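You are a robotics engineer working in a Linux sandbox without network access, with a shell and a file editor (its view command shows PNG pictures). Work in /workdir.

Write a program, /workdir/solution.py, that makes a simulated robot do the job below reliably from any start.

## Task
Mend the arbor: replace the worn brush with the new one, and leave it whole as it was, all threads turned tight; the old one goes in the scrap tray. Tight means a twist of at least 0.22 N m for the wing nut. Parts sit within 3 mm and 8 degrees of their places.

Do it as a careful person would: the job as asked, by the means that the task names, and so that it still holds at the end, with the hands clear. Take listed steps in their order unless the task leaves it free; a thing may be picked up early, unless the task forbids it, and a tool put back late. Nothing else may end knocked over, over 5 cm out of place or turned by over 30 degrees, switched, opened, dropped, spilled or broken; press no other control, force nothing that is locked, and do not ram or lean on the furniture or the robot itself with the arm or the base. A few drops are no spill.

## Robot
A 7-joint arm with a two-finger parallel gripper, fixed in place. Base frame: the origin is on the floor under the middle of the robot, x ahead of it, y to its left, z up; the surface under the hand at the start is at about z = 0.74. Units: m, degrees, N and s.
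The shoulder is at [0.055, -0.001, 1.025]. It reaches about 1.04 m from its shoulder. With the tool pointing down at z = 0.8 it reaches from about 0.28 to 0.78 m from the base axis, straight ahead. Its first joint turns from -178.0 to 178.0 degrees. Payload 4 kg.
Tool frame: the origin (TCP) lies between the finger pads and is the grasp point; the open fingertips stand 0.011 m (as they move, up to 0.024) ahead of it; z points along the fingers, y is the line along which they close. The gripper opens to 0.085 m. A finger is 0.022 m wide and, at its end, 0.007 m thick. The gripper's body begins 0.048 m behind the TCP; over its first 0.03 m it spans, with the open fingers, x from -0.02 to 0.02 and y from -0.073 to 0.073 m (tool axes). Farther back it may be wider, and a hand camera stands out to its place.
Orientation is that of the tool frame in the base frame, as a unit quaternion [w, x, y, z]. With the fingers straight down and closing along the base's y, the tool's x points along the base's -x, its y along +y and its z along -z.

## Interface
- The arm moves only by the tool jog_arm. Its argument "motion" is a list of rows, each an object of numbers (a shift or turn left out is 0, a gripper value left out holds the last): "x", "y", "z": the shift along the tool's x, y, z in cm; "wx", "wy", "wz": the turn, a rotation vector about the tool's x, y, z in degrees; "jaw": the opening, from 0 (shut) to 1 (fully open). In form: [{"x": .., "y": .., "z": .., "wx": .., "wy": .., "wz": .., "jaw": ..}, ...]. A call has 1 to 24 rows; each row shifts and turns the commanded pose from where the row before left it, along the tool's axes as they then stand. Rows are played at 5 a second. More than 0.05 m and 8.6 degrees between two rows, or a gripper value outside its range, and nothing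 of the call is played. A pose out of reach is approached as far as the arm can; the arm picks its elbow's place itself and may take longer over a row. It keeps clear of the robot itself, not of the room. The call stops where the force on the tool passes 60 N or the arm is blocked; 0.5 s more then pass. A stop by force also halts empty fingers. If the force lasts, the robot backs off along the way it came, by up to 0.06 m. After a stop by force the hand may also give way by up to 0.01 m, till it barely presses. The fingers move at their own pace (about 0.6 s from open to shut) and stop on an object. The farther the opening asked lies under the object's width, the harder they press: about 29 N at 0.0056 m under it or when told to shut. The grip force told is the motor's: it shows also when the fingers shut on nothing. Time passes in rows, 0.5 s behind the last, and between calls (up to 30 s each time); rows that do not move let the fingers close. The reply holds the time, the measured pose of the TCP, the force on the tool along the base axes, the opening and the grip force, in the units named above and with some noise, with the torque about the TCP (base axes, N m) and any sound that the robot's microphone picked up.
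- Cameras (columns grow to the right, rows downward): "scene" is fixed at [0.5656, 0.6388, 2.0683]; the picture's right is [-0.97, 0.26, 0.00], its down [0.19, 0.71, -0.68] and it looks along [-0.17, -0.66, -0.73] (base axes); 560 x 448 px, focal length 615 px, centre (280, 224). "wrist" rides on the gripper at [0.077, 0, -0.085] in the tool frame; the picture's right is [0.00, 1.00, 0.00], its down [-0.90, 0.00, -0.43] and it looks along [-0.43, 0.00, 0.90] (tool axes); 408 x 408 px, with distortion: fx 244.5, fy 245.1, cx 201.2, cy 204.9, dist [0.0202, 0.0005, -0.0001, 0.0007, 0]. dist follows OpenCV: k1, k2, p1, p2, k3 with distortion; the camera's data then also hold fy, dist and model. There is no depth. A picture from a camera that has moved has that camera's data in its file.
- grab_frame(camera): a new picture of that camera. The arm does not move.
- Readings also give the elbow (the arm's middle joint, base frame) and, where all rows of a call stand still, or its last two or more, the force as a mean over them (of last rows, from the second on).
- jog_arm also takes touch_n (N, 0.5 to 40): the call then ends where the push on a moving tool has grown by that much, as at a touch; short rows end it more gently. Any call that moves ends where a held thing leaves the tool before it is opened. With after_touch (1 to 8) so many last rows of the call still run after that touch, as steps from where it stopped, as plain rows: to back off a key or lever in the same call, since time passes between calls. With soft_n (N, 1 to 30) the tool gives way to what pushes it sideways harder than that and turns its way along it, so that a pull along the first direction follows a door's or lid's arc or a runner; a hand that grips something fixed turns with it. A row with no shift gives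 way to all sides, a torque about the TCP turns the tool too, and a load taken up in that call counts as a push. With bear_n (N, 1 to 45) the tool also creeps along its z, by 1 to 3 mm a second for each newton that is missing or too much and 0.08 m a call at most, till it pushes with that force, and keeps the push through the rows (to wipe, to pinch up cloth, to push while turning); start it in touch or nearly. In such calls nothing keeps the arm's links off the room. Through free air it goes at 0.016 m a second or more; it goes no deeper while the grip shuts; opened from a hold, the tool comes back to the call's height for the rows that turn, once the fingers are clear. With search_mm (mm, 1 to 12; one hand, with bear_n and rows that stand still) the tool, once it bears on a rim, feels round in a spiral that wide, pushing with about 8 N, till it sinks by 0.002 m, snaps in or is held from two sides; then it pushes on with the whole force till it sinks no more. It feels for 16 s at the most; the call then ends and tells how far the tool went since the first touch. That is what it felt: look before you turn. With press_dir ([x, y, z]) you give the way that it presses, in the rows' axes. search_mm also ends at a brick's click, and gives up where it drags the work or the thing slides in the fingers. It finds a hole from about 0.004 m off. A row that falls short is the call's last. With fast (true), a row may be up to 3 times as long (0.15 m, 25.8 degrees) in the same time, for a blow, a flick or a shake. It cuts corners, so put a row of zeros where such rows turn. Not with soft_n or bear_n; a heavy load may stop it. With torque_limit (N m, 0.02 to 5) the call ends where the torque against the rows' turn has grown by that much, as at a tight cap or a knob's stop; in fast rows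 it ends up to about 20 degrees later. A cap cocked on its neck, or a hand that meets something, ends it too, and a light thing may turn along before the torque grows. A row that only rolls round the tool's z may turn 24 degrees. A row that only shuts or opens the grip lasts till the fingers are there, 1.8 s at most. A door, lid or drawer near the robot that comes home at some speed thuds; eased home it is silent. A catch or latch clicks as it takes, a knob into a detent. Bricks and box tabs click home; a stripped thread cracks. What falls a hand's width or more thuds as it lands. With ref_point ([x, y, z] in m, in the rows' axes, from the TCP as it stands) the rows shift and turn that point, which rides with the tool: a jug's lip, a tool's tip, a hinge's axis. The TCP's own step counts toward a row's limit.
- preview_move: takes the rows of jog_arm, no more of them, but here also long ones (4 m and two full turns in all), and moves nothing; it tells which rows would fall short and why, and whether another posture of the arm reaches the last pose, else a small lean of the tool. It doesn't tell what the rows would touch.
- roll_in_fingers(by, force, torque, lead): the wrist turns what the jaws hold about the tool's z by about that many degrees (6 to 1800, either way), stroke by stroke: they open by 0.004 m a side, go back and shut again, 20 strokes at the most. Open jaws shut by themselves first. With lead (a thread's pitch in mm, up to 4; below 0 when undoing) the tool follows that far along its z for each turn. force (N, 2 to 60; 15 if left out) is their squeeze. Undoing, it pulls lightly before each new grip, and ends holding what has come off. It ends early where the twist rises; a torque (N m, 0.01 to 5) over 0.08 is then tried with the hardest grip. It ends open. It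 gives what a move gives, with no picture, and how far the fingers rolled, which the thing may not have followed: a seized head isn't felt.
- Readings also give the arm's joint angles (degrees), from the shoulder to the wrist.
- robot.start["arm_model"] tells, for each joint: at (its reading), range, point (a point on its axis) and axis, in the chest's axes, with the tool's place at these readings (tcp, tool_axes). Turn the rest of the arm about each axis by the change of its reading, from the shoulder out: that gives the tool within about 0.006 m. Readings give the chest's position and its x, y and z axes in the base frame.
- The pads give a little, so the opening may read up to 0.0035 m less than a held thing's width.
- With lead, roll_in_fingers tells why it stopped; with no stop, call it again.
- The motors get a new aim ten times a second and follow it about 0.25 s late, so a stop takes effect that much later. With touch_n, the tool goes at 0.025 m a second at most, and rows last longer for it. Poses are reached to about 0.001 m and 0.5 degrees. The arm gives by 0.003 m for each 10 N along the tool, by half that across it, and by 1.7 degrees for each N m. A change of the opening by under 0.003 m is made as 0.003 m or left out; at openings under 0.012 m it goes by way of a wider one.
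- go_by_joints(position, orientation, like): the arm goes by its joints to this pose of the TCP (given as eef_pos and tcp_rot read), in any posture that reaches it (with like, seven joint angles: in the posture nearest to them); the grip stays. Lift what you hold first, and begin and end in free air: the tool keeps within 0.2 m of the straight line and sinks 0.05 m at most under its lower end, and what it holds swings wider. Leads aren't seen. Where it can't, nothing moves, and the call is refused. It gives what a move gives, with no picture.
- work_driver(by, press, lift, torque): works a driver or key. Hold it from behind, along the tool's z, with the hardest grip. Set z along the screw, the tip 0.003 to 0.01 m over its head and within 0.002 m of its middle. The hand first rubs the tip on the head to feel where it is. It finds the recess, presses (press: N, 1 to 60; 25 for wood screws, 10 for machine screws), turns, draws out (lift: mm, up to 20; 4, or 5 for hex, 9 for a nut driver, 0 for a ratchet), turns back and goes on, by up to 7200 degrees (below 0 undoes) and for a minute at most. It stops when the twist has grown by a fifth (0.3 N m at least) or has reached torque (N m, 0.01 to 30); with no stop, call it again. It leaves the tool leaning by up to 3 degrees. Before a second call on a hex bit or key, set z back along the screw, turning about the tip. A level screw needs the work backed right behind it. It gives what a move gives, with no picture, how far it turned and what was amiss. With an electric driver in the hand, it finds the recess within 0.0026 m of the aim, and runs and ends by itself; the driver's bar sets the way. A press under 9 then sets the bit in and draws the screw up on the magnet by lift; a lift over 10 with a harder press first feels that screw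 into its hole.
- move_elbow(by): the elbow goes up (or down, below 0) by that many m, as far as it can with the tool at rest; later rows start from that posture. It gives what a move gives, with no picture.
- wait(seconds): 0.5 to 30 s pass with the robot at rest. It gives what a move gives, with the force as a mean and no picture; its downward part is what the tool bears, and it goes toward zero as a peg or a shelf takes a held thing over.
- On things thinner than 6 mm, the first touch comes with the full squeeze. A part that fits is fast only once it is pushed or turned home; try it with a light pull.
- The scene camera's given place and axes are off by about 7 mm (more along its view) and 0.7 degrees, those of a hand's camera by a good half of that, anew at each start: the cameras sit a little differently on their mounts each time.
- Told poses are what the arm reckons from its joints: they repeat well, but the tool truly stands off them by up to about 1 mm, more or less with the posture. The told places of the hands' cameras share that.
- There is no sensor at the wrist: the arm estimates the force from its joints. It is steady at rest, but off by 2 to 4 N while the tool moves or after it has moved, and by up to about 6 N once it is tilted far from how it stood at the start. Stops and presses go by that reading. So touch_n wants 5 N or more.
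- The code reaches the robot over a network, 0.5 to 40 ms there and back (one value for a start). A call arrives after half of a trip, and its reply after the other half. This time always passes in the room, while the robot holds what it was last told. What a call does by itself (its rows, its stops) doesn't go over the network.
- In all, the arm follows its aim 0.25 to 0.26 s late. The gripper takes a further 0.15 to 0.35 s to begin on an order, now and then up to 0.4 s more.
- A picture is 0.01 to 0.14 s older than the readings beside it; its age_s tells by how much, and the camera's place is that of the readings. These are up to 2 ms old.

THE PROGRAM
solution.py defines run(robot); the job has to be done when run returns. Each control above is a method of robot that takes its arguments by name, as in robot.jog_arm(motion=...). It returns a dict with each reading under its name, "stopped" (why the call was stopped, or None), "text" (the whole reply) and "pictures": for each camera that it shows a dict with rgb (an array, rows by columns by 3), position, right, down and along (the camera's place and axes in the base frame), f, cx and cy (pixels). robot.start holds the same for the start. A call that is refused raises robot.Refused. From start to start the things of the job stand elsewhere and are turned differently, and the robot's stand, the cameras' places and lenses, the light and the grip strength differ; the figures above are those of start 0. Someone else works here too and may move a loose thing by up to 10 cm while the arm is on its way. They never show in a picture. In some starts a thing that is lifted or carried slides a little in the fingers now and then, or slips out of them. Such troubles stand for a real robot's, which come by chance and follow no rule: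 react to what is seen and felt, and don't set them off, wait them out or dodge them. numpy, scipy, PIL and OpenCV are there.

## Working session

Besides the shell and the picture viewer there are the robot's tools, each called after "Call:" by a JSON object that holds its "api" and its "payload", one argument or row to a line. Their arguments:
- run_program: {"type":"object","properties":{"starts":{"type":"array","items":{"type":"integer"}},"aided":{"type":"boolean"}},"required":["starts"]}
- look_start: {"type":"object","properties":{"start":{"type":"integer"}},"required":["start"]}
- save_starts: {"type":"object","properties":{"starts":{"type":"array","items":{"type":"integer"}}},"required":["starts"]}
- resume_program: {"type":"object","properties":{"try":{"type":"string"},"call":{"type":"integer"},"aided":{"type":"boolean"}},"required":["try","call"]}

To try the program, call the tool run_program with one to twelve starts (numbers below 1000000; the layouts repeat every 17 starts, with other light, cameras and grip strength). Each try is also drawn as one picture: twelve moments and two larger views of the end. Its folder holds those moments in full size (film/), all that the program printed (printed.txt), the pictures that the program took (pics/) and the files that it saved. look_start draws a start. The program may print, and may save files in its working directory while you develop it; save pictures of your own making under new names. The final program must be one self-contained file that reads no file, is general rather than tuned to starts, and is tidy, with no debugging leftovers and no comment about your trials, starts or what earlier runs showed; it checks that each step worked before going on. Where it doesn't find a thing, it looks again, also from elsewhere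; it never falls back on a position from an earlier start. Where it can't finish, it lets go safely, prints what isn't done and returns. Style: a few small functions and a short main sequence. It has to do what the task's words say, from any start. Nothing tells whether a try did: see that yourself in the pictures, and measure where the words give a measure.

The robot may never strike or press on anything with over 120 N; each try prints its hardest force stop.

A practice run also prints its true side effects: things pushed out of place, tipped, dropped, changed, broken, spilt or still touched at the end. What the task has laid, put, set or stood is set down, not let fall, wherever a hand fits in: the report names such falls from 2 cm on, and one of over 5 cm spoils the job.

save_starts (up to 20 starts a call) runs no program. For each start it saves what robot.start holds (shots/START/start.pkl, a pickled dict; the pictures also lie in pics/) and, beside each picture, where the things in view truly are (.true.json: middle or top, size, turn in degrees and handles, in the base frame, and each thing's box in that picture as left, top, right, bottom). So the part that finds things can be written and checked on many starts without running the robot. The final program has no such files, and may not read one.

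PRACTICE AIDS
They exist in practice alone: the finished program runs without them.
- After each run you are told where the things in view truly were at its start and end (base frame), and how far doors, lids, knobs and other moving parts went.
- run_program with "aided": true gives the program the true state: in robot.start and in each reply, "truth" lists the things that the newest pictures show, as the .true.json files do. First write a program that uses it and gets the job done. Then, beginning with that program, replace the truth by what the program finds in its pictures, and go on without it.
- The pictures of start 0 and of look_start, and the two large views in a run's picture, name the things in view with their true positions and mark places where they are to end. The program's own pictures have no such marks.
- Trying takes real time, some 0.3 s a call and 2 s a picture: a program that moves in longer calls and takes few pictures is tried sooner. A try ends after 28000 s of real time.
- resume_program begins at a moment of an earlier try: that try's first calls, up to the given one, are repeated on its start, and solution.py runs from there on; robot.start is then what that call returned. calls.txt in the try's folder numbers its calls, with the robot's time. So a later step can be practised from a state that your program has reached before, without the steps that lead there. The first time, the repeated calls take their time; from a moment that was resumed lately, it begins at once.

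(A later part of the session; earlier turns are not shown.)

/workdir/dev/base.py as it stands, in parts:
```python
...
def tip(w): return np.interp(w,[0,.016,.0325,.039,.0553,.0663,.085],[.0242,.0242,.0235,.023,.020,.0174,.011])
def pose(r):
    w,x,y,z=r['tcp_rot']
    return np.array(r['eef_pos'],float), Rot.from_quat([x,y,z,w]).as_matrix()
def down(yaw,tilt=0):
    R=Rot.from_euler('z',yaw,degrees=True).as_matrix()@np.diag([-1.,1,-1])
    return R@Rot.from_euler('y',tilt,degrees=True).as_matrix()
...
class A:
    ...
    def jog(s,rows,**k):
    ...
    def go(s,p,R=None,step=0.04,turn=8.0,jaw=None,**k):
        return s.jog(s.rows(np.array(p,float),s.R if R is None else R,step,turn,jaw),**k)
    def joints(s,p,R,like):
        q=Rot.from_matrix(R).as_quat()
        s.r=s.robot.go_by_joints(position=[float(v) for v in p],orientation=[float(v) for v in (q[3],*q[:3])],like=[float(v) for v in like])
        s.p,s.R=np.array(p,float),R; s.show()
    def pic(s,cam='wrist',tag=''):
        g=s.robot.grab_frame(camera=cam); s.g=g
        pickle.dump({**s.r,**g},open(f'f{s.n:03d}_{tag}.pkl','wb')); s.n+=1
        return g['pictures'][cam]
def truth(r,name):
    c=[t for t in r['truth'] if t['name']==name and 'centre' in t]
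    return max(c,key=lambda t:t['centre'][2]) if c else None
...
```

```bash
cd /workdir; d=$(ls -d runs/* | tail -1); echo $d; cat $d/printed.txt | cut -c1-250; tail -3 $d/calls.txt
```

```text
runs/010_start6
168.6 [0.572, -0.0293, 0.9008] e [-0.   0.7 -1.2] [-0.   0.1 -0. ] yaw -157.2 F [0.3, 0.2, 0.8] Tz 0.05 w 0.0387 26.8 el [ 0.33 -0.22  1.26] -14.4  
170.8 [0.5715, -0.0294, 0.8965] e [-0.6  0.6 -0. ] [-0.   0.1 -0. ] yaw -157.2 F [0.6, 0.6, 0.8] Tz 0.0 w 0.0387 26.5 el [ 0.33 -0.22  1.26] -14.6 stopped in row 9: the force on the tool changed by as much as was asked; the commanded pose now lies on
   TRUE wing nut ([0.572, -0.03, 0.876], -56.0, 0, [0.865, 0.886])
173.5 [0.5713, -0.0276, 0.8961] e [-0.8  2.4  0.2] [-0.1  0.1  0.1] yaw 23.0 F [-5.7, 2.2, -1.8] Tz -0.04 w 0.0387 26.2 el [0.33 0.16 1.3 ] -118.6  
175.1 [0.5716, -0.0275, 0.8964] e [-0.5  2.5  0.5] [-0.2  0.1  0.1] yaw 23.0 F [0.6, -0.2, -0.2] Tz -0.18 w 0.0552 0.1 el [0.33 0.16 1.3 ] -118.8  
   TRUE wing nut ([0.572, -0.03, 0.875], 124.0, 0, [0.865, 0.885])
184.1 [0.5707, -0.028, 0.8956] e [-1.4  2.   0.3] [ 0.2  0.3 -0.1] yaw 22.7 F [-5.6, 0.2, 0.9] Tz 0.01 w 0.0387 27.0 el [0.34 0.15 1.3 ] -118.6  
185.7 [0.5708, -0.0279, 0.8957] e [-1.3  2.1  0.4] [ 0.1  0.1 -0.4] yaw 22.5 F [-0.9, -0.7, 0.2] Tz -0.07 w 0.0552 0.1 el [0.33 0.15 1.3 ] -118.9  
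   TRUE wing nut ([0.572, -0.03, 0.874], -56.0, 0, [0.864, 0.885])
192.3 [0.571, -0.0279, 0.8949] e [-1.1  2.1  0.2] [ 0.2  0.  -0.2] yaw 22.6 F [-4.6, 0.5, -0.7] Tz 0.01 w 0.0387 26.3 el [0.33 0.16 1.3 ] -118.4  
194.3 [0.5712, -0.0278, 0.895] e [-0.9  2.2  0.3] [ 0.3 -0.2 -0.7] yaw 22.1 F [-0.3, -0.2, 0.6] Tz -0.16 w 0.0552 0.1 el [0.33 0.16 1.3 ] -118.8  
   TRUE wing nut ([0.572, -0.03, 0.874], 123.0, 0, [0.863, 0.884])
201.6 [0.5711, -0.028, 0.8944] e [-1.   2.   0.3] [ 0.2  0.  -0.2] yaw 22.6 F [-6.2, 0.4, 0.4] Tz -0.08 w 0.0387 26.1 el [0.34 0.16 1.3 ] -118.3  
203.6 [0.5712, -0.0278, 0.8946] e [-0.9  2.2  0.5] [ 0.1 -0.1 -0.7] yaw 22.1 F [0.7, -0.1, 0.5] Tz -0.18 w 0.0552 0.1 el [0.34 0.16 1.3 ] -118.7  
   TRUE wing nut ([0.572, -0.03, 0.873], -57.0, 0, [0.863, 0.883])
210.6 [0.571, -0.0279, 0.8945] e [-1.1  2.1  1. ] [ 0.2  0.  -0.4] yaw 22.5 F [-5.8, 2.2, 1.1] Tz -0.09 w 0.0387 26.3 el [0.34 0.16 1.3 ] -118.1  
212.5 [0.5711, -0.0278, 0.8946] e [-1.   2.2  1.1] [ 0.2 -0.1 -0.8] yaw 22.0 F [0.0, 0.8, 0.5] Tz 0.0 w 0.0552 0.0 el [0.34 0.16 1.3 ] -118.6  
   TRUE wing nut ([0.572, -0.03, 0.872], 122.0, 0, [0.862, 0.883])
219.7 [0.5712, -0.0279, 0.8931] e [-0.9  2.1  0.2] [ 0.2  0.  -0.2] yaw 22.6 F [-4.6, 1.0, 1.0] Tz -0.07 w 0.0387 26.4 el [0.34 0.16 1.3 ] -118.0  
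221.6 [0.5714, -0.0277, 0.8933] e [-0.7  2.3  0.4] [ 0.2 -0.1 -0.7] yaw 22.1 F [0.4, 0.4, 1.2] Tz -0.07 w 0.0552 0.0 el [0.34 0.16 1.3 ] -118.5  
   TRUE wing nut ([0.572, -0.03, 0.872], -59.0, 0, [0.862, 0.882])
230.1 [0.5714, -0.0279, 0.8925] e [-0.7  2.1  0.2] [0.2 0.2 0. ] yaw 22.8 F [-3.0, 3.1, 0.6] Tz -0.05 w 0.0387 26.8 el [0.34 0.16 1.3 ] -117.7  
232.0 [0.5714, -0.0279, 0.8927] e [-0.7  2.1  0.4] [ 0.1  0.  -0.2] yaw 22.6 F [1.5, 0.7, 0.5] Tz -0.04 w 0.0552 0.0 el [0.34 0.16 1.3 ] -118.0  
   TRUE wing nut ([0.572, -0.03, 0.871], 121.0, 0, [0.861, 0.881])
240.2 [0.5711, -0.0278, 0.8919] e [-1.   2.2  0.2] [0.2 0.2 0.2] yaw 23.1 F [-4.7, 4.5, 0.3] Tz -0.01 w 0.0387 26.7 el [0.34 0.16 1.3 ] -117.5  
242.1 [0.5711, -0.0277, 0.892] e [-1.   2.3  0.3] [0.2 0.  0.1] yaw 23.0 F [-0.3, 1.8, 0.3] Tz -0.05 w 0.0552 0.1 el [0.34 0.16 1.3 ] -117.6  
   TRUE wing nut ([0.572, -0.03, 0.871], -59.0, 0, [0.86, 0.881])
249.2 [0.5709, -0.0279, 0.8911] e [-1.2  2.1 -0. ] [ 0.2  0.3 -0.2] yaw 22.6 F [-5.4, -0.7, -1.1] Tz -0.08 w 0.0387 26.6 el [0.34 0.16 1.3 ] -118.0  
251.2 [0.5711, -0.0276, 0.8913] e [-1.   2.4  0.2] [ 0.1  0.1 -0.7] yaw 22.1 F [1.0, -0.1, -1.2] Tz -0.1 w 0.0552 0.1 el [0.34 0.16 1.3 ] -118.4  
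   TRUE wing nut ([0.572, -0.03, 0.87], 120.0, 0, [0.86, 0.88])
257.8 [0.571, -0.0279, 0.8909] e [-1.1  2.1  0.4] [ 0.2  0.2 -0.1] yaw 22.7 F [-5.2, 1.9, 0.1] Tz -0.02 w 0.0387 26.6 el [0.34 0.16 1.3 ] -117.5  
259.8 [0.5712, -0.0278, 0.891] e [-0.9  2.2  0.5] [ 0.2 -0.1 -0.5] yaw 22.4 F [0.9, 0.8, -0.1] Tz 0.03 w 0.0557 0.1 el [0.34 0.16 1.3 ] -117.9  
   TRUE wing nut ([0.572, -0.03, 0.869], -61.0, 0, [0.859, 0.88])
265.1 [0.5724, -0.0295, 0.8905] e [0.3 0.5 0.1] [0.2 0.1 0.1] yaw -167.0 F [1.1, -0.4, -0.4] Tz -0.15 w 0.0387 26.6 el [ 0.33 -0.21  1.27] -22.7  
265.8 [0.5724, -0.0295, 0.8905] e [0.3 0.5 0.1] [0.2 0.1 0. ] yaw -177.1 F [2.0, -0.3, -0.3] Tz -0.04 w 0.0387 27.1 el [ 0.32 -0.21  1.28] -32.0  
266.5 [0.5723, -0.0296, 0.8904] e [ 0.2  0.4 -0. ] [0.2 0.1 0.2] yaw 173.0 F [0.8, 0.4, -0.7] Tz -0.17 w 0.0387 26.2 el [ 0.32 -0.2   1.29] -40.6  
267.2 [0.5723, -0.0296, 0.8904] e [0.2 0.4 0.1] [0.1 0.  0.1] yaw 163.0 F [-0.3, 0.8, 0.1] Tz -0.01 w 0.0387 27.3 el [ 0.32 -0.2   1.29] -49.8  
267.9 [0.5722, -0.0296, 0.8904] e [0.1 0.4 0.1] [0.  0.  0.2] yaw 153.0 F [0.5, 0.5, -0.1] Tz 0.04 w 0.0387 26.6 el [ 0.32 -0.19  1.3 ] -58.4  
268.6 [0.5722, -0.0297, 0.8903] e [ 0.1  0.3 -0. ] [-0.   0.   0.3] yaw 143.2 F [0.4, -0.9, -0.1] Tz -0.04 w 0.0387 26.7 el [ 0.32 -0.18  1.3 ] -67.5  
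269.3 [0.5721, -0.0298, 0.8903] e [0.  0.2 0.1] [0.2 0.3 0.2] yaw 133.1 F [0.0, 0.4, 0.2] Tz -0.1 w 0.0387 26.7 el [ 0.32 -0.18  1.31] -75.6  
270.0 [0.572, -0.0298, 0.8903] e [-0.1  0.2  0.1] [0.2 0.2 0.4] yaw 123.3 F [0.4, -1.1, -0.2] Tz 0.08 w 0.0387 27.2 el [ 0.31 -0.17  1.32] -83.9  
270.7 [0.572, -0.0298, 0.8902] e [-0.1  0.2 -0. ] [ 0.2  0.2 -0.1] yaw 112.7 F [0.1, -0.7, -0.2] Tz -0.17 w 0.0387 26.4 el [ 0.31 -0.16  1.32] -93.5  
271.4 [0.5717, -0.0296, 0.8901] e [-0.4  0.4 -0. ] [0.2 0.2 0.1] yaw 103.0 F [0.1, -0.3, 0.1] Tz -0.01 w 0.0387 26.9 el [ 0.31 -0.16  1.32] -101.7  
272.1 [0.5716, -0.0296, 0.8901] e [-0.5  0.4 -0. ] [0.2 0.  0.2] yaw 93.0 F [-0.5, -0.2, 0.7] Tz -0.09 w 0.0387 26.6 el [ 0.31 -0.15  1.33] -110.0  
272.8 [0.5715, -0.0296, 0.8901] e [-0.6  0.4 -0. ] [ 0.1 -0.   0.3] yaw 83.1 F [0.4, -0.1, 0.7] Tz -0.1 w 0.0387 26.9 el [ 0.31 -0.14  1.33] -119.0  
273.5 [0.5714, -0.0295, 0.89] e [-0.7  0.5 -0. ] [0.2 0.1 0.3] yaw 73.2 F [0.5, 0.1, -1.0] Tz -0.05 w 0.0387 27.0 el [ 0.31 -0.13  1.34] -127.1  
274.2 [0.5713, -0.0295, 0.89] e [-0.8  0.5 -0. ] [ 0.1 -0.  -0.1] yaw 62.8 F [-2.2, 0.6, 0.1] Tz 0.01 w 0.0387 26.5 el [ 0.31 -0.13  1.34] -136.6  
274.9 [0.5713, -0.0294, 0.8899] e [-0.8  0.6 -0.1] [0.2 0.  0. ] yaw 52.9 F [-2.0, 1.6, 0.0] Tz -0.07 w 0.0387 27.0 el [ 0.31 -0.12  1.34] -144.6  
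275.6 [0.5712, -0.0293, 0.8899] e [-0.9  0.7 -0. ] [0.  0.1 0.1] yaw 43.0 F [-2.9, 2.2, 0.6] Tz -0.05 w 0.0387 27.1 el [ 0.31 -0.11  1.35] -152.8  
276.4 [0.5712, -0.0293, 0.8898] e [-0.9  0.7 -0.1] [-0.   0.1  0.5] yaw 33.4 F [-1.4, 2.5, 0.1] Tz -0.02 w 0.0387 26.6 el [ 0.31 -0.11  1.35] -161.8  
277.1 [0.5711, -0.0291, 0.8898] e [-1.   0.9 -0.1] [-0.2  0.2  0.3] yaw 23.2 F [-2.7, 1.3, 0.9] Tz -0.14 w 0.0387 27.0 el [ 0.3  -0.08  1.36] -167.2  
278.2 [0.5719, -0.0298, 0.8899] e [-0.2  0.2 -0. ] [-0.2  0.2  0.3] yaw 23.2 F [-0.8, 0.3, -0.1] Tz -0.13 w 0.0557 0.0 el [ 0.3  -0.08  1.36] -167.2  
   TRUE wing nut ([0.572, -0.03, 0.869], 119.0, 0, [0.858, 0.879])
284.1 [0.5716, -0.0295, 0.8897] e [-0.5  0.5 -0.1] [0.3 0.2 0.3] yaw -166.9 F [0.6, -1.3, 0.4] Tz 0.03 w 0.0387 26.7 el [ 0.34 -0.25  1.21] -30.1  
284.8 [0.5716, -0.0294, 0.8897] e [-0.5  0.6 -0.1] [0.2 0.1 0.2] yaw -176.9 F [0.9, -0.2, -0.5] Tz -0.15 w 0.0387 26.7 el [ 0.34 -0.25  1.22] -39.8  
285.5 [0.5716, -0.0293, 0.8896] e [-0.5  0.7 -0.2] [0.2 0.  0.4] yaw 173.2 F [0.9, 0.0, -0.2] Tz 0.03 w 0.0387 27.4 el [ 0.34 -0.24  1.23] -48.9  
286.2 [0.5716, -0.0291, 0.8897] e [-0.5  0.9 -0. ] [0.1 0.  0.2] yaw 163.1 F [-2.3, 1.7, 0.3] Tz -0.01 w 0.0387 27.1 el [ 0.34 -0.24  1.23] -58.6  
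286.9 [0.5716, -0.0291, 0.8897] e [-0.5  0.9 -0. ] [0.2 0.1 0.2] yaw 153.1 F [-2.6, 1.5, -0.2] Tz -0.1 w 0.0387 26.9 el [ 0.34 -0.24  1.24] -67.5  
287.6 [0.5717, -0.029, 0.8896] e [-0.4  1.  -0.1] [0.2 0.2 0.3] yaw 143.2 F [-2.8, 3.0, 0.6] Tz -0.18 w 0.0387 26.7 el [ 0.34 -0.23  1.24] -77.0  
288.3 [0.5717, -0.029, 0.8896] e [-0.4  1.  -0. ] [0.3 0.3 0.2] yaw 133.1 F [-1.2, 2.5, 2.5] Tz -0.02 w 0.0387 26.3 el [ 0.33 -0.23  1.25] -85.7  
289.0 [0.5717, -0.029, 0.8896] e [-0.4  1.  -0. ] [0.3 0.1 0.2] yaw 123.0 F [-1.0, 2.4, 0.7] Tz -0.15 w 0.0387 26.7 el [ 0.33 -0.22  1.25] -95.4  
289.7 [0.5718, -0.0289, 0.8895] e [-0.3  1.1 -0.1] [0.3 0.2 0.2] yaw 113.0 F [-3.7, 1.1, 0.7] Tz 0.03 w 0.0387 26.9 el [ 0.33 -0.22  1.26] -104.0  
290.6 [0.5718, -0.0289, 0.8895] e [-0.3  1.1 -0. ] [0.2 0.2 0.2] yaw 103.1 F [-3.5, 1.1, 0.7] Tz -0.12 w 0.0387 27.0 el [ 0.33 -0.21  1.27] -113.3  
291.3 [0.5718, -0.0289, 0.8895] e [-0.3  1.1 -0. ] [0.3 0.2 0.4] yaw 93.2 F [0.1, 0.5, 0.6] Tz -0.21 w 0.0387 26.9 el [ 0.32 -0.21  1.28] -121.8  
292.0 [0.5719, -0.0289, 0.8895] e [-0.2  1.1 -0. ] [0.2 0.1 0.1] yaw 82.9 F [0.1, 0.6, -0.1] Tz 0.07 w 0.0387 26.6 el [ 0.32 -0.2   1.28] -131.5  
292.7 [0.5719, -0.0289, 0.8894] e [-0.2  1.1 -0. ] [ 0.3 -0.   0.2] yaw 73.0 F [-0.3, 0.3, -0.4] Tz -0.02 w 0.0387 26.6 el [ 0.32 -0.2   1.29] -140.0  
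293.4 [0.572, -0.0288, 0.8894] e [-0.1  1.2 -0. ] [-0.2  0.2  0.1] yaw 62.9 F [0.2, 2.3, 0.6] Tz -0.17 w 0.0387 27.0 el [ 0.32 -0.19  1.29] -149.4  
294.1 [0.572, -0.0288, 0.8894] e [-0.1  1.2 -0. ] [-0.1  0.1  0.1] yaw 53.0 F [0.3, 0.0, -0.2] Tz -0.06 w 0.0387 26.8 el [ 0.32 -0.18  1.3 ] -157.7  
294.9 [0.572, -0.0288, 0.8893] e [-0.1  1.2 -0. ] [-0.1  0.2 -0. ] yaw 42.8 F [0.5, 0.5, 0.2] Tz -0.09 w 0.0387 27.0 el [ 0.32 -0.18  1.31] -166.2  
295.6 [0.572, -0.0288, 0.8893] e [-0.1  1.2 -0. ] [-0.1  0.1  0.1] yaw 33.0 F [1.3, 0.4, 1.5] Tz -0.07 w 0.0387 27.1 el [ 0.31 -0.15  1.33] -171.4  
296.3 [0.5719, -0.0289, 0.8893] e [-0.2  1.1 -0. ] [0.1 0.2 0.5] yaw 23.3 F [0.7, 0.7, 0.0] Tz -0.01 w 0.0387 27.3 el [ 0.31 -0.12  1.34] -175.4  
297.4 [0.5718, -0.0288, 0.8892] e [-0.3  1.2 -0.1] [0.1 0.2 0.3] yaw 23.2 F [0.6, 0.7, -0.1] Tz -0.17 w 0.0557 0.0 el [ 0.31 -0.12  1.34] -175.5  
   TRUE wing nut ([0.572, -0.03, 0.868], -61.0, 0, [0.858, 0.878])
303.3 [0.5718, -0.0293, 0.8895] e [-0.3  0.7  0.3] [0.2 0.3 0.6] yaw -166.6 F [0.7, -0.4, 0.0] Tz 0.06 w 0.0387 27.0 el [ 0.34 -0.25  1.22] -29.2  
304.1 [0.5719, -0.0293, 0.8894] e [-0.2  0.7  0.2] [0.2 0.1 0.4] yaw -176.8 F [0.9, -0.1, -0.6] Tz 0.09 w 0.0384 25.5 el [ 0.34 -0.24  1.22] -39.1  
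304.8 [0.572, -0.0293, 0.8892] e [-0.1  0.7 -0. ] [0.3 0.1 0.3] yaw 173.1 F [0.0, 0.5, -0.2] Tz 0.02 w 0.0368 20.7 el [ 0.34 -0.24  1.23] -48.1  
306.0 [0.572, -0.0293, 0.8892] e [-0.1  0.7  0.1] [0.3 0.2 0. ] yaw 162.9 F [-0.1, 0.3, -0.5] Tz -0.21 w 0.0339 26.2 el [ 0.34 -0.24  1.24] -57.9  
307.3 [0.5724, -0.0297, 0.8895] e [0.3 0.3 0.4] [0.2 0.2 0.2] yaw 153.0 F [1.7, 0.9, 0.9] Tz 0.0 w 0.0147 26.7 el [ 0.34 -0.23  1.24] -66.5  
308.0 [0.5722, -0.0297, 0.8895] e [0.1 0.3 0.4] [ 0.2 -0.   0.5] yaw 143.4 F [1.6, 0.1, 0.4] Tz 0.17 w 0.0147 27.0 el [ 0.33 -0.23  1.25] -75.8  
308.7 [0.5721, -0.0297, 0.8895] e [0.  0.3 0.5] [0.1 0.1 0.6] yaw 133.5 F [0.2, 0.5, -0.3] Tz 0.02 w 0.0147 26.9 el [ 0.33 -0.22  1.26] -84.6  
309.4 [0.572, -0.0298, 0.8895] e [-0.1  0.2  0.5] [ 0.1 -0.   0.7] yaw 123.5 F [0.9, -0.6, -0.1] Tz 0.11 w 0.0157 27.0 el [ 0.33 -0.22  1.26] -94.1  
310.2 [0.5719, -0.0298, 0.8894] e [-0.2  0.2  0.4] [0.3 0.2 0.4] yaw 113.3 F [0.8, -0.8, 1.0] Tz 0.03 w 0.016 26.8 el [ 0.33 -0.21  1.27] -102.8  
310.9 [0.5719, -0.0299, 0.8894] e [-0.2  0.1  0.5] [0.2 0.1 0.4] yaw 103.2 F [0.2, 0.6, 0.5] Tz 0.01 w 0.016 26.6 el [ 0.32 -0.21  1.28] -112.2  
311.6 [0.572, -0.0302, 0.8895] e [-0.1 -0.2  0.6] [0.1 0.1 0.2] yaw 93.0 F [-1.3, -1.1, 1.2] Tz -0.06 w 0.0152 27.2 el [ 0.32 -0.2   1.28] -121.0  
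312.4 [0.5718, -0.0293, 0.8891] e [-0.3  0.7  0.2] [-0.   0.2  0.7] yaw 83.5 F [-0.3, 0.5, -0.3] Tz 0.24 w 0.0147 27.0 el [ 0.32 -0.2   1.29] -129.9  
313.1 [0.5718, -0.0292, 0.8891] e [-0.3  0.8  0.3] [-0.   0.2  0.9] yaw 73.7 F [-0.8, -0.2, 1.1] Tz 0.3 w 0.0152 26.4 el [ 0.32 -0.19  1.29] -138.2  
313.8 [0.5718, -0.0292, 0.8891] e [-0.3  0.8  0.3] [-0.1  0.1  1.2] yaw 64.0 F [-1.0, -0.6, 2.4] Tz 0.58 w 0.0152 26.9 el [ 0.32 -0.19  1.3 ] -147.2  
314.5 [0.5718, -0.0292, 0.8891] e [-0.3  0.8  0.3] [0.  0.4 1.4] yaw 54.3 F [0.8, -1.1, 1.0] Tz 0.55 w 0.0157 26.4 el [ 0.32 -0.18  1.31] -155.3  
315.4 [0.5717, -0.0292, 0.8891] e [0. 0. 0.] [0. 0. 0.] yaw 47.4 F [-1.2, -0.7, 0.1] Tz 0.18 w 0.0152 26.4 el [ 0.32 -0.17  1.31] -160.7 stopped in row 1: the torque grew by the amount asked; the commanded pose is now the measured one 
time_s: 315.4
eef_pos: [0.5717, -0.0292, 0.8891]
tcp_rot: [0.0, -0.402, 0.916, -0.001]
force: [-1.2, -0.7, 0.1]
wrist_torque: [0.08, -0.22, 0.18]
gripper_width: 0.0152
grasp_force: 26.4
joint angles: [-32.3, 47.6, -54.1, 85.0, 40.2, 68.2, -160.7]
elbow: [0.3151, -0.171, 1.3121]
joints allow a turn about the tool's z of: [90.0, -360.0]
chest position: [0.0001, 0.0, 1.025]
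chest axes: [[1.0, 0.0, 0.0], [0.0, 1.0, 0.0], [0.0, 0.0, 1.0]]
stopped in row 1: the torque grew by the amount asked; the commanded pose is now the measured one
   TRUE wing nut ([0.572, -0.03, 0.868], -107.0, 0, [0.858, 0.878])
316.1 [0.5717, -0.0292, 0.8891] e [0. 0. 0.] [-0.   0.   0.7] yaw 47.1 F [-0.9, -0.9, 0.4] Tz 0.5 w 0.0152 27.0 el [ 0.32 -0.17  1.31] -160.9  
317.1 [0.5717, -0.0292, 0.8891] e [0. 0. 0.] [-0.   0.   0.5] yaw 46.9 F [-1.2, -0.9, 0.2] Tz 0.32 w 0.0152 27.2 el [ 0.31 -0.17  1.31] -161.1  
   TRUE wing nut ([0.572, -0.03, 0.868], -107.0, 0, [0.858, 0.878])
317.8 [0.5718, -0.0292, 0.8891] e [0.1 0.  0. ] [-0.   0.1  0.9] yaw 46.3 F [-0.6, -1.2, -0.2] Tz 0.56 w 0.0152 26.6 el [ 0.32 -0.17  1.31] -161.6  
318.9 [0.5718, -0.0292, 0.8891] e [0.1 0.  0. ] [-0.   0.   0.6] yaw 46.0 F [-0.7, -0.7, -0.1] Tz 0.59 w 0.0152 27.5 el [ 0.32 -0.17  1.31] -161.8  
   TRUE wing nut ([0.572, -0.03, 0.868], -107.0, 0, [0.858, 0.878])
319.6 [0.5717, -0.0292, 0.8891] e [0. 0. 0.] [-0.  0.  1.] yaw 45.4 F [-0.6, -0.9, 0.5] Tz 0.67 w 0.0157 26.4 el [ 0.32 -0.17  1.31] -162.3  
320.6 [0.5718, -0.0292, 0.8891] e [0.1 0.  0. ] [-0.   0.1  0.6] yaw 45.0 F [-0.8, -0.4, 0.5] Tz 0.64 w 0.0157 27.0 el [ 0.32 -0.17  1.31] -162.6  
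   TRUE wing nut ([0.572, -0.03, 0.868], -108.0, 0, [0.858, 0.878])
321.3 [0.5717, -0.0292, 0.8891] e [0. 0. 0.] [0.1 0.2 1.1] yaw 44.5 F [-0.6, -0.9, 0.9] Tz 0.83 w 0.0157 26.9 el [ 0.31 -0.16  1.32] -162.4  
322.3 [0.5717, -0.0292, 0.8891] e [0. 0. 0.] [-0.   0.1  0.8] yaw 44.2 F [-0.5, -0.5, 0.9] Tz 0.71 w 0.0157 27.0 el [ 0.31 -0.16  1.32] -162.7  
   TRUE wing nut ([0.572, -0.03, 0.868], -108.0, 0, [0.858, 0.878])
323.0 [0.5717, -0.0292, 0.8891] e [0. 0. 0.] [0.1 0.2 1.2] yaw 43.6 F [-0.1, -0.8, 0.4] Tz 0.89 w 0.016 27.2 el [ 0.31 -0.16  1.32] -162.3  
324.0 [0.5717, -0.0292, 0.8891] e [0. 0. 0.] [-0.   0.1  0.8] yaw 43.2 F [0.2, -0.8, 0.6] Tz 0.7 w 0.016 26.8 el [ 0.31 -0.16  1.32] -162.6  
   TRUE wing nut ([0.572, -0.03, 0.868], -109.0, 0, [0.858, 0.878])
324.7 [0.5717, -0.0292, 0.8891] e [0. 0. 0.] [-0.   0.1  1.3] yaw 42.7 F [0.5, -0.6, 0.2] Tz 0.84 w 0.016 26.7 el [ 0.31 -0.15  1.32] -161.9  
325.7 [0.5717, -0.0291, 0.8891] e [0.  0.1 0. ] [-0.   0.   0.9] yaw 42.3 F [0.3, -0.8, 0.4] Tz 0.67 w 0.016 26.8 el [ 0.31 -0.15  1.32] -162.2  
   TRUE wing nut ([0.572, -0.03, 0.868], -110.0, 0, [0.858, 0.878])
326.5 [0.5717, -0.0291, 0.889] e [ 0.   0.1 -0.1] [-0.   0.1  1.4] yaw 41.8 F [0.0, -0.3, 0.6] Tz 0.62 w 0.016 26.5 el [ 0.31 -0.15  1.33] -161.6  
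327.5 [0.5717, -0.0291, 0.889] e [ 0.   0.1 -0.1] [-0.   0.1  1.1] yaw 41.5 F [0.5, -0.2, 0.6] Tz 0.56 w 0.016 26.7 el [ 0.31 -0.15  1.33] -161.9  
   TRUE wing nut ([0.572, -0.03, 0.868], -110.0, 0, [0.858, 0.878])
328.2 [0.5717, -0.0291, 0.889] e [ 0.   0.1 -0.1] [-0.   0.1  1.5] yaw 40.9 F [0.1, -0.5, 0.8] Tz 0.68 w 0.0163 26.9 el [ 0.31 -0.14  1.33] -161.3  
329.2 [0.5717, -0.0291, 0.889] e [ 0.   0.1 -0.1] [-0.   0.1  1. ] yaw 40.3 F [0.2, -0.8, 0.5] Tz 0.52 w 0.0163 27.3 el [ 0.31 -0.14  1.33] -161.7  
   TRUE wing nut ([0.572, -0.03, 0.868], -111.0, 0, [0.858, 0.878])
252 328.2 s jog_arm
253 329.2 s wait
254 329.2 s grab_frame
```

```bash
cd /workdir; cat > dev/ex7.py <<'E'
SH=np.array([.055,0,1.025])
def azim(p): return np.degrees(np.arctan2(p[1],p[0]-SH[0]))
def orient(p,psi):
    az=np.radians(azim(p)); R=down(azim(p)+psi); t=np.array([np.sin(az),-np.cos(az),0])
    for lean in np.arange(0,40,.5):
        Q=Rot.from_rotvec(t*np.radians(lean)).as_matrix()@R
        if np.linalg.norm(np.array(p)-.3095*Q[:,2]-SH)<.722: break
    return Q
def project(cam,P):
    d=np.asarray(P,float)-cam['position']; x=d@cam['right']; y=d@cam['down']; z=d@cam['along']
    x=x/z;y=y/z
    if 'dist' in cam:
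        k1,k2,p1,p2,k3=cam['dist']; r2=x*x+y*y; g=1+k1*r2+k2*r2*r2+k3*r2**3
        x,y=x*g+2*p1*x*y+p2*(r2+2*x*x), y*g+p1*(r2+2*y*y)+2*p2*x*y
    return np.stack([cam['cx']+cam['f']*x,cam['cy']+cam.get('fy',cam['f'])*y],-1)
def ortho(cam,c,z,half,res):
    g=np.arange(-half,half+1e-9,res)
    P=np.stack([*np.meshgrid(c[0]+g,c[1]+g),np.full((len(g),)*2,z)],-1)
    m=project(cam,P).astype(np.float32)
    return cv2.remap(cam['rgb'],m[...,0],m[...,1],cv2.INTER_LINEAR).astype(np.float32),P
def spots(cam,c):
    im,P=ortho(cam,c,.74,.35,.004); im=cv2.GaussianBlur(im,(0,0),1)+4
    u=np.log(im[...,0]/im[...,1]); v=np.log(im[...,2]/im[...,1]); L=np.log(im[...,1])
    w=(u>.08)&(u<.6)&(v<-.1)
    free=w&(abs(u-np.median(u[w]))<.09)&(abs(v-np.median(v[w]))<.15)&(L<np.median(L[w])+.4)
    free=cv2.medianBlur(free.astype(np.uint8),3)
    d=cv2.distanceTransform(free,cv2.DIST_L2,5)*.004
    r=np.hypot(P[...,0]-SH[0],P[...,1]); da=np.hypot(P[...,0]-c[0],P[...,1]-c[1])
    ok=(d>.055)&(r>.30)&(r<.66)&(da>.14)
    out=[]
    for k in range(4):
        i=np.unravel_index(np.argmin(np.where(ok,da-.5*np.minimum(d,.08),9)),ok.shape); out.append(P[i][:2]); print('spot',P[i],ok[i],d[i],da[i])
        ok&=np.linalg.norm(P[...,:2]-out[-1],axis=-1)>.09
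    return out
PSI=135
def fly(a,xy,z,psi=PSI,**k):
    p=np.array([xy[0],xy[1],z]); a.go(p,orient(p,psi),step=.03,turn=6,**k)
    if a.r['stopped']: print('STOPPED',a.r['text'].split('\n')[-3:])
def roll(a,deg,dz=0,**k):
    n=int(np.ceil(abs(deg)/12)); zs=np.round(np.linspace(0,-dz*100,n+1),2)
    return a.jog([{'wz':round(-deg/n,1),'z':round(float(zs[i+1]-zs[i]),2)} for i in range(n)],**k)
def snap(a,tag,*names):
    cam=a.pic(tag=tag); p,R=pose(a.r)
    for n in names:
        t=truth(a.g,n)
        print('   SNAP',tag,n,t and (t['centre'],t['yaw'],t['tilt'],'inhand',((np.array(t['centre'])-p)@R*1000).round(1).tolist()),'w',a.r['gripper_width'])
    return cam
PARTS={'wing nut':(.039,.0103),'clamp washer':(.032,.003),'brass brush':(.058,.006),'worn brush':(.058,.006),'new brush':(.058,.006)}
def park(a,name,xy,floor):
    w,h=PARTS[name]
    fly(a,xy,.925); snap(a,'carried',name)
    fly(a,xy,floor+.03+tip(w)); snap(a,'overspot',name)
    a.go([*xy,floor+.008+tip(w)]); a.go([*xy,floor-.01+tip(w)],step=.0015,touch_n=5)
    a.jog([{'jaw':(w+.014)/.085}]); a.go([*xy,.83]); snap(a,'parked',name); fly(a,xy,.925)
def pick(a,name,xy,psi=PSI):
    w,h=PARTS[name]
    fly(a,xy,.925,psi,jaw=min(1,(w+.02)/.085)); snap(a,'far',name)
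    t=truth(a.g,name); c=np.array(t['centre'])
    fly(a,c,.82,psi); snap(a,'near',name)
    t=truth(a.g,name); c=np.array(t['centre'])
    fly(a,c,.82,psi,jaw=min(1,(w+.012)/.085))
    p=np.array([c[0],c[1],c[2]-h+.001+tip(w)]); R=orient(p+[0,0,.03],psi); p=c+(p-c)[2]*-R[:,2]
    a.go(p+[0,0,.02],R); a.go(p,step=.002,touch_n=6); a.jog([{'jaw':0}]); snap(a,'gripped',name)
    a.go(p+[0,0,.03],step=.01); snap(a,'lifted',name)
    fly(a,c,.925,psi)
def mount(a,name,c,zc):
    w,h=PARTS[name]
    fly(a,c,.925); snap(a,'overarbor',name)
    p,R=pose(a.r); t=truth(a.g,name); off=np.array(t['centre'])-p
    a.go([c[0]-off[0],c[1]-off[1],.868+.003+h-off[2]]); snap(a,'attip',name)
    a.go([c[0]-off[0],c[1]-off[1],zc-.003-off[2]],step=.002,touch_n=6)
    if a.p[2]>zc+.002-off[2]:
        print('SEARCH'); a.jog([{}]*2,bear_n=8,search_mm=4); print(a.r['text'].split('\n')[-3:])
        a.go([a.p[0],a.p[1],zc-.003-off[2]],step=.002,touch_n=6)
    snap(a,'seated',name)
def run(robot):
    a=A(robot)
    c=np.array(truth(robot.start,'wing nut')['centre']); ny=truth(robot.start,'wing nut')['yaw']
    nb=np.array(truth(robot.start,'new brush')['centre'])
    az=azim(c); d=np.array([np.cos(np.radians(az)),np.sin(np.radians(az)),0]); r=np.hypot(c[0]-SH[0],c[1])
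    a.joints(SH+d*min(r,.45)+[0,0,.125],down(az+180),[az,15,0,75,0,90,0])
    cam=snap(a,'survey'); S=spots(cam,c)
    im,P=ortho(a.pic('scene'),c,.76,.5,.004); red=cv2.medianBlur((im[...,0]>1.9*im[...,1]+10).astype(np.uint8),5); tray=P[red>0].mean(0); print('tray',tray)
    fly(a,c,.98,180); snap(a,'arbor')
    for psi,z in ((180,.93),(180,.905),(90,.905),(270,.905)):
        fly(a,c,z,psi); snap(a,'cal')
    psi=(ny-az-60)%180+60
    fly(a,c,.905,psi,jaw=.62); z=.8605+tip(.016); a.go([c[0],c[1],z])
    for k in range(15):
        a.jog([{'jaw':0}]); roll(a,270-psi,(270-psi)/360*.00125); psi=90
        if k>=9:
            z0=a.r['eef_pos'][2]; a.go(a.p+[0,0,.003],touch_n=10); free=a.r['eef_pos'][2]-z0>.0015; a.go(a.p-[0,0,.003])
            if free: break
        a.quiet=True; a.jog([{'jaw':.62}]); roll(a,-180); a.quiet=False
    print('strokes',k+1); roll(a,-45); a.jog([{'jaw':.62}]); roll(a,-90); snap(a,'loose','wing nut')
    a.go([c[0],c[1],.8675+tip(.039)]); a.jog([{'jaw':0}]); snap(a,'gripped','wing nut')
    a.go([c[0],c[1],.925],step=.01); snap(a,'lifted','wing nut'); park(a,'wing nut',S[0],.74)
    for name,zt,xy,floor in (('clamp washer',.8525,S[1],.74),('brass brush',.841,S[2],.74),('worn brush',.828,tray[:2],.744)):
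        w,h=PARTS[name]
        fly(a,c,.925,jaw=(w+.014)/.085); snap(a,'onarbor',name)
        a.go([c[0],c[1],zt+tip(w)]); a.jog([{'jaw':0}]); snap(a,'gripped',name)
        a.go([c[0],c[1],.925],step=.01); snap(a,'lifted',name); park(a,name,xy,floor)
    fly(a,c,.925); snap(a,'bare')
    for name,xy,zc in (('new brush',nb,.834),('brass brush',S[2],.846),('clamp washer',S[1],.855)):
        pick(a,name,xy); mount(a,name,c,zc)
        a.jog([{'jaw':(PARTS[name][0]+.014)/.085}]); a.go([c[0],c[1],.925]); snap(a,'mounted',name)
    pick(a,'wing nut',S[0]); mount(a,'wing nut',c,.876)
    roll(a,-45,-.0005); a.jog([{'jaw':.62}]); snap(a,'started','wing nut'); roll(a,90)
    z=.868+tip(.016); a.go([c[0],c[1],z]); psi=180
    for k in range(18):
        a.jog([{'jaw':0}]); roll(a,90-psi,(90-psi)/360*.00125,torque_limit=.25); psi=270
        if a.r['stopped']: break
        a.quiet=True; a.jog([{'jaw':.62}]); roll(a,180); a.quiet=False
    snap(a,'seat','wing nut')
    for k in range(8):
        roll(a,-3); snap(a,'tight','wing nut') if k%2 else None
    a.jog([{'jaw':.62}]); a.go([c[0],c[1],.925]); snap(a,'end','wing nut')
E
cat dev/base.py dev/ex7.py > solution.py
```

```text
(no output)
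```

Call:
{"api": "run_program", "payload": {
  "starts": [0],
  "aided": true
}}

```text
start 0: the program ran to its end; ended at 342 s after 258 calls; force stops 0; side effects: none; picture: runs/011_start0/film.png
truly, at the start (base frame, m): arbor vise middle [0.399, -0.517, 0.804], turned -98.0 degrees; new brush middle [0.515, -0.287, 0.755], turned -153.0 degrees; brass brush middle [0.4, -0.509, 0.846], turned -98.0 degrees; clamp washer middle [0.4, -0.509, 0.855], turned -98.0 degrees; wing nut middle [0.4, -0.509, 0.868], turned -98.0 degrees; worn brush middle [0.4, -0.509, 0.834], turned -98.0 degrees; scrap tray top [0.144, -0.613, 0.744], turned -150.0 degrees; scrap tray middle [0.144, -0.613, 0.757], turned -150.0 degrees
truly, at the end (base frame, m): arbor vise middle [0.4, -0.576, 0.804], turned -100.0 degrees; new brush middle [0.401, -0.568, 0.834], turned -170.0 degrees; brass brush middle [0.481, -0.561, 0.746], turned -88.0 degrees; clamp washer middle [0.48, -0.61, 0.755], turned -135.0 degrees; wing nut middle [0.223, -0.424, 0.75], turned -11.0 degrees; worn brush middle [0.125, -0.605, 0.75], turned -125.0 degrees; scrap tray top [0.139, -0.608, 0.744], turned -151.0 degrees; leaflet middle [0.552, -0.672, 0.873], turned -133.0 degrees; peg board middle [0.529, -0.328, 0.752], turned -139.0 degrees; scrap tray middle [0.139, -0.608, 0.757], turned -151.0 degrees
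 yaw 34.1 F [-0.2, -0.4, -2.5] Tz 0.05 w 0.0 21.6 el [ 0.36 -0.18  1.26] -43.2  
329.8 [0.3001, -0.4599, 0.8159] e [-100.    49.3  -75.4] [-0.1  0.2  0.2] yaw -145.7 F [-0.8, -1.5, -1.1] Tz -0.17 w 0.0 23.0 el [ 0.23 -0.23  1.33] 109.4  
333.9 [0.2999, -0.4605, 0.8159] e [0. 0. 0.] [0. 0. 0.] yaw 105.3 F [0.0, -0.5, 0.9] Tz -0.1 w 0.0 22.9 el [ 0.31 -0.2   1.3 ] 19.2 stopped in row 11: the torque grew by the amount asked; the commanded pose is now the measured one 
   SNAP seat wing nut ([0.223, -0.424, 0.75], -11.0, 0, 'inhand', [-55.5, 64.9, 65.5]) w 0.0
334.6 [0.3, -0.4609, 0.8166] e [ 0.1 -0.4  0.7] [-0.  -0.   0.2] yaw 102.5 F [-1.0, 0.0, 0.0] Tz -0.14 w 0.0 22.8 el [ 0.31 -0.2   1.3 ] 16.9  
335.4 [0.3001, -0.461, 0.8155] e [ 0.2 -0.5 -0.4] [-0.1  0.1  0.3] yaw 99.6 F [-0.7, -1.1, 0.8] Tz -0.07 w 0.0 22.7 el [ 0.31 -0.2   1.3 ] 14.4  
   SNAP tight wing nut ([0.223, -0.424, 0.75], -11.0, 0, 'inhand', [-49.4, 70.1, 65.1]) w 0.0
336.1 [0.2999, -0.4608, 0.8159] e [ 0.  -0.3  0. ] [-0.1  0.1  0.5] yaw 96.7 F [-1.7, -1.7, 0.5] Tz -0.06 w 0.0 23.8 el [ 0.31 -0.2   1.29] 11.8  
336.8 [0.2999, -0.4605, 0.8162] e [0.  0.  0.3] [-0.1 -0.1  0.2] yaw 93.5 F [-1.5, -0.9, 0.3] Tz -0.01 w 0.0 23.1 el [ 0.32 -0.19  1.29] 9.0  
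   SNAP tight wing nut ([0.223, -0.424, 0.75], -11.0, 0, 'inhand', [-41.2, 75.0, 65.6]) w 0.0
337.5 [0.2997, -0.4607, 0.8162] e [-0.2 -0.2  0.3] [-0.1 -0.1  0.4] yaw 90.6 F [-1.2, -1.9, 0.7] Tz 0.09 w 0.0 22.7 el [ 0.32 -0.2   1.29] 6.6  
338.2 [0.2995, -0.4609, 0.8164] e [-0.4 -0.4  0.5] [-0.3 -0.1  0.1] yaw 87.4 F [-1.3, -1.4, 0.6] Tz 0.1 w 0.0 23.1 el [ 0.32 -0.19  1.29] 3.8  
   SNAP tight wing nut ([0.223, -0.424, 0.75], -11.0, 0, 'inhand', [-33.7, 78.6, 65.7]) w 0.0
338.9 [0.2996, -0.4609, 0.8163] e [-0.3 -0.4  0.4] [-0.1 -0.1  0.2] yaw 84.5 F [-0.8, -0.9, -0.1] Tz -0.06 w 0.0 23.4 el [ 0.32 -0.19  1.29] 1.2  
339.6 [0.2996, -0.4609, 0.8164] e [-0.3 -0.4  0.5] [-0.2 -0.1  0.3] yaw 81.6 F [-0.4, -0.8, -0.1] Tz -0.04 w 0.0 23.2 el [ 0.33 -0.19  1.29] -1.3  
   SNAP tight wing nut ([0.223, -0.424, 0.75], -11.0, 0, 'inhand', [-25.3, 81.7, 65.8]) w 0.0
340.9 [0.2996, -0.4608, 0.8162] e [-0.3 -0.3  0.3] [-0.2 -0.1  0.4] yaw 81.7 F [-0.3, -0.7, -0.2] Tz -0.05 w 0.0524 0.1 el [ 0.33 -0.19  1.29] -1.3  
342.3 [0.3996, -0.5083, 0.9252] e [-0.3  0.5  0.4] [-0.1  0.1  0.3] yaw 81.6 F [-2.6, 0.1, -1.1] Tz -0.02 w 0.0524 0.2 el [ 0.33 -0.2   1.27] -19.8  
   SNAP end wing nut ([0.223, -0.424, 0.75], -11.0, 0, 'inhand', [-57.7, 187.8, 174.3]) w 0.0524
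```

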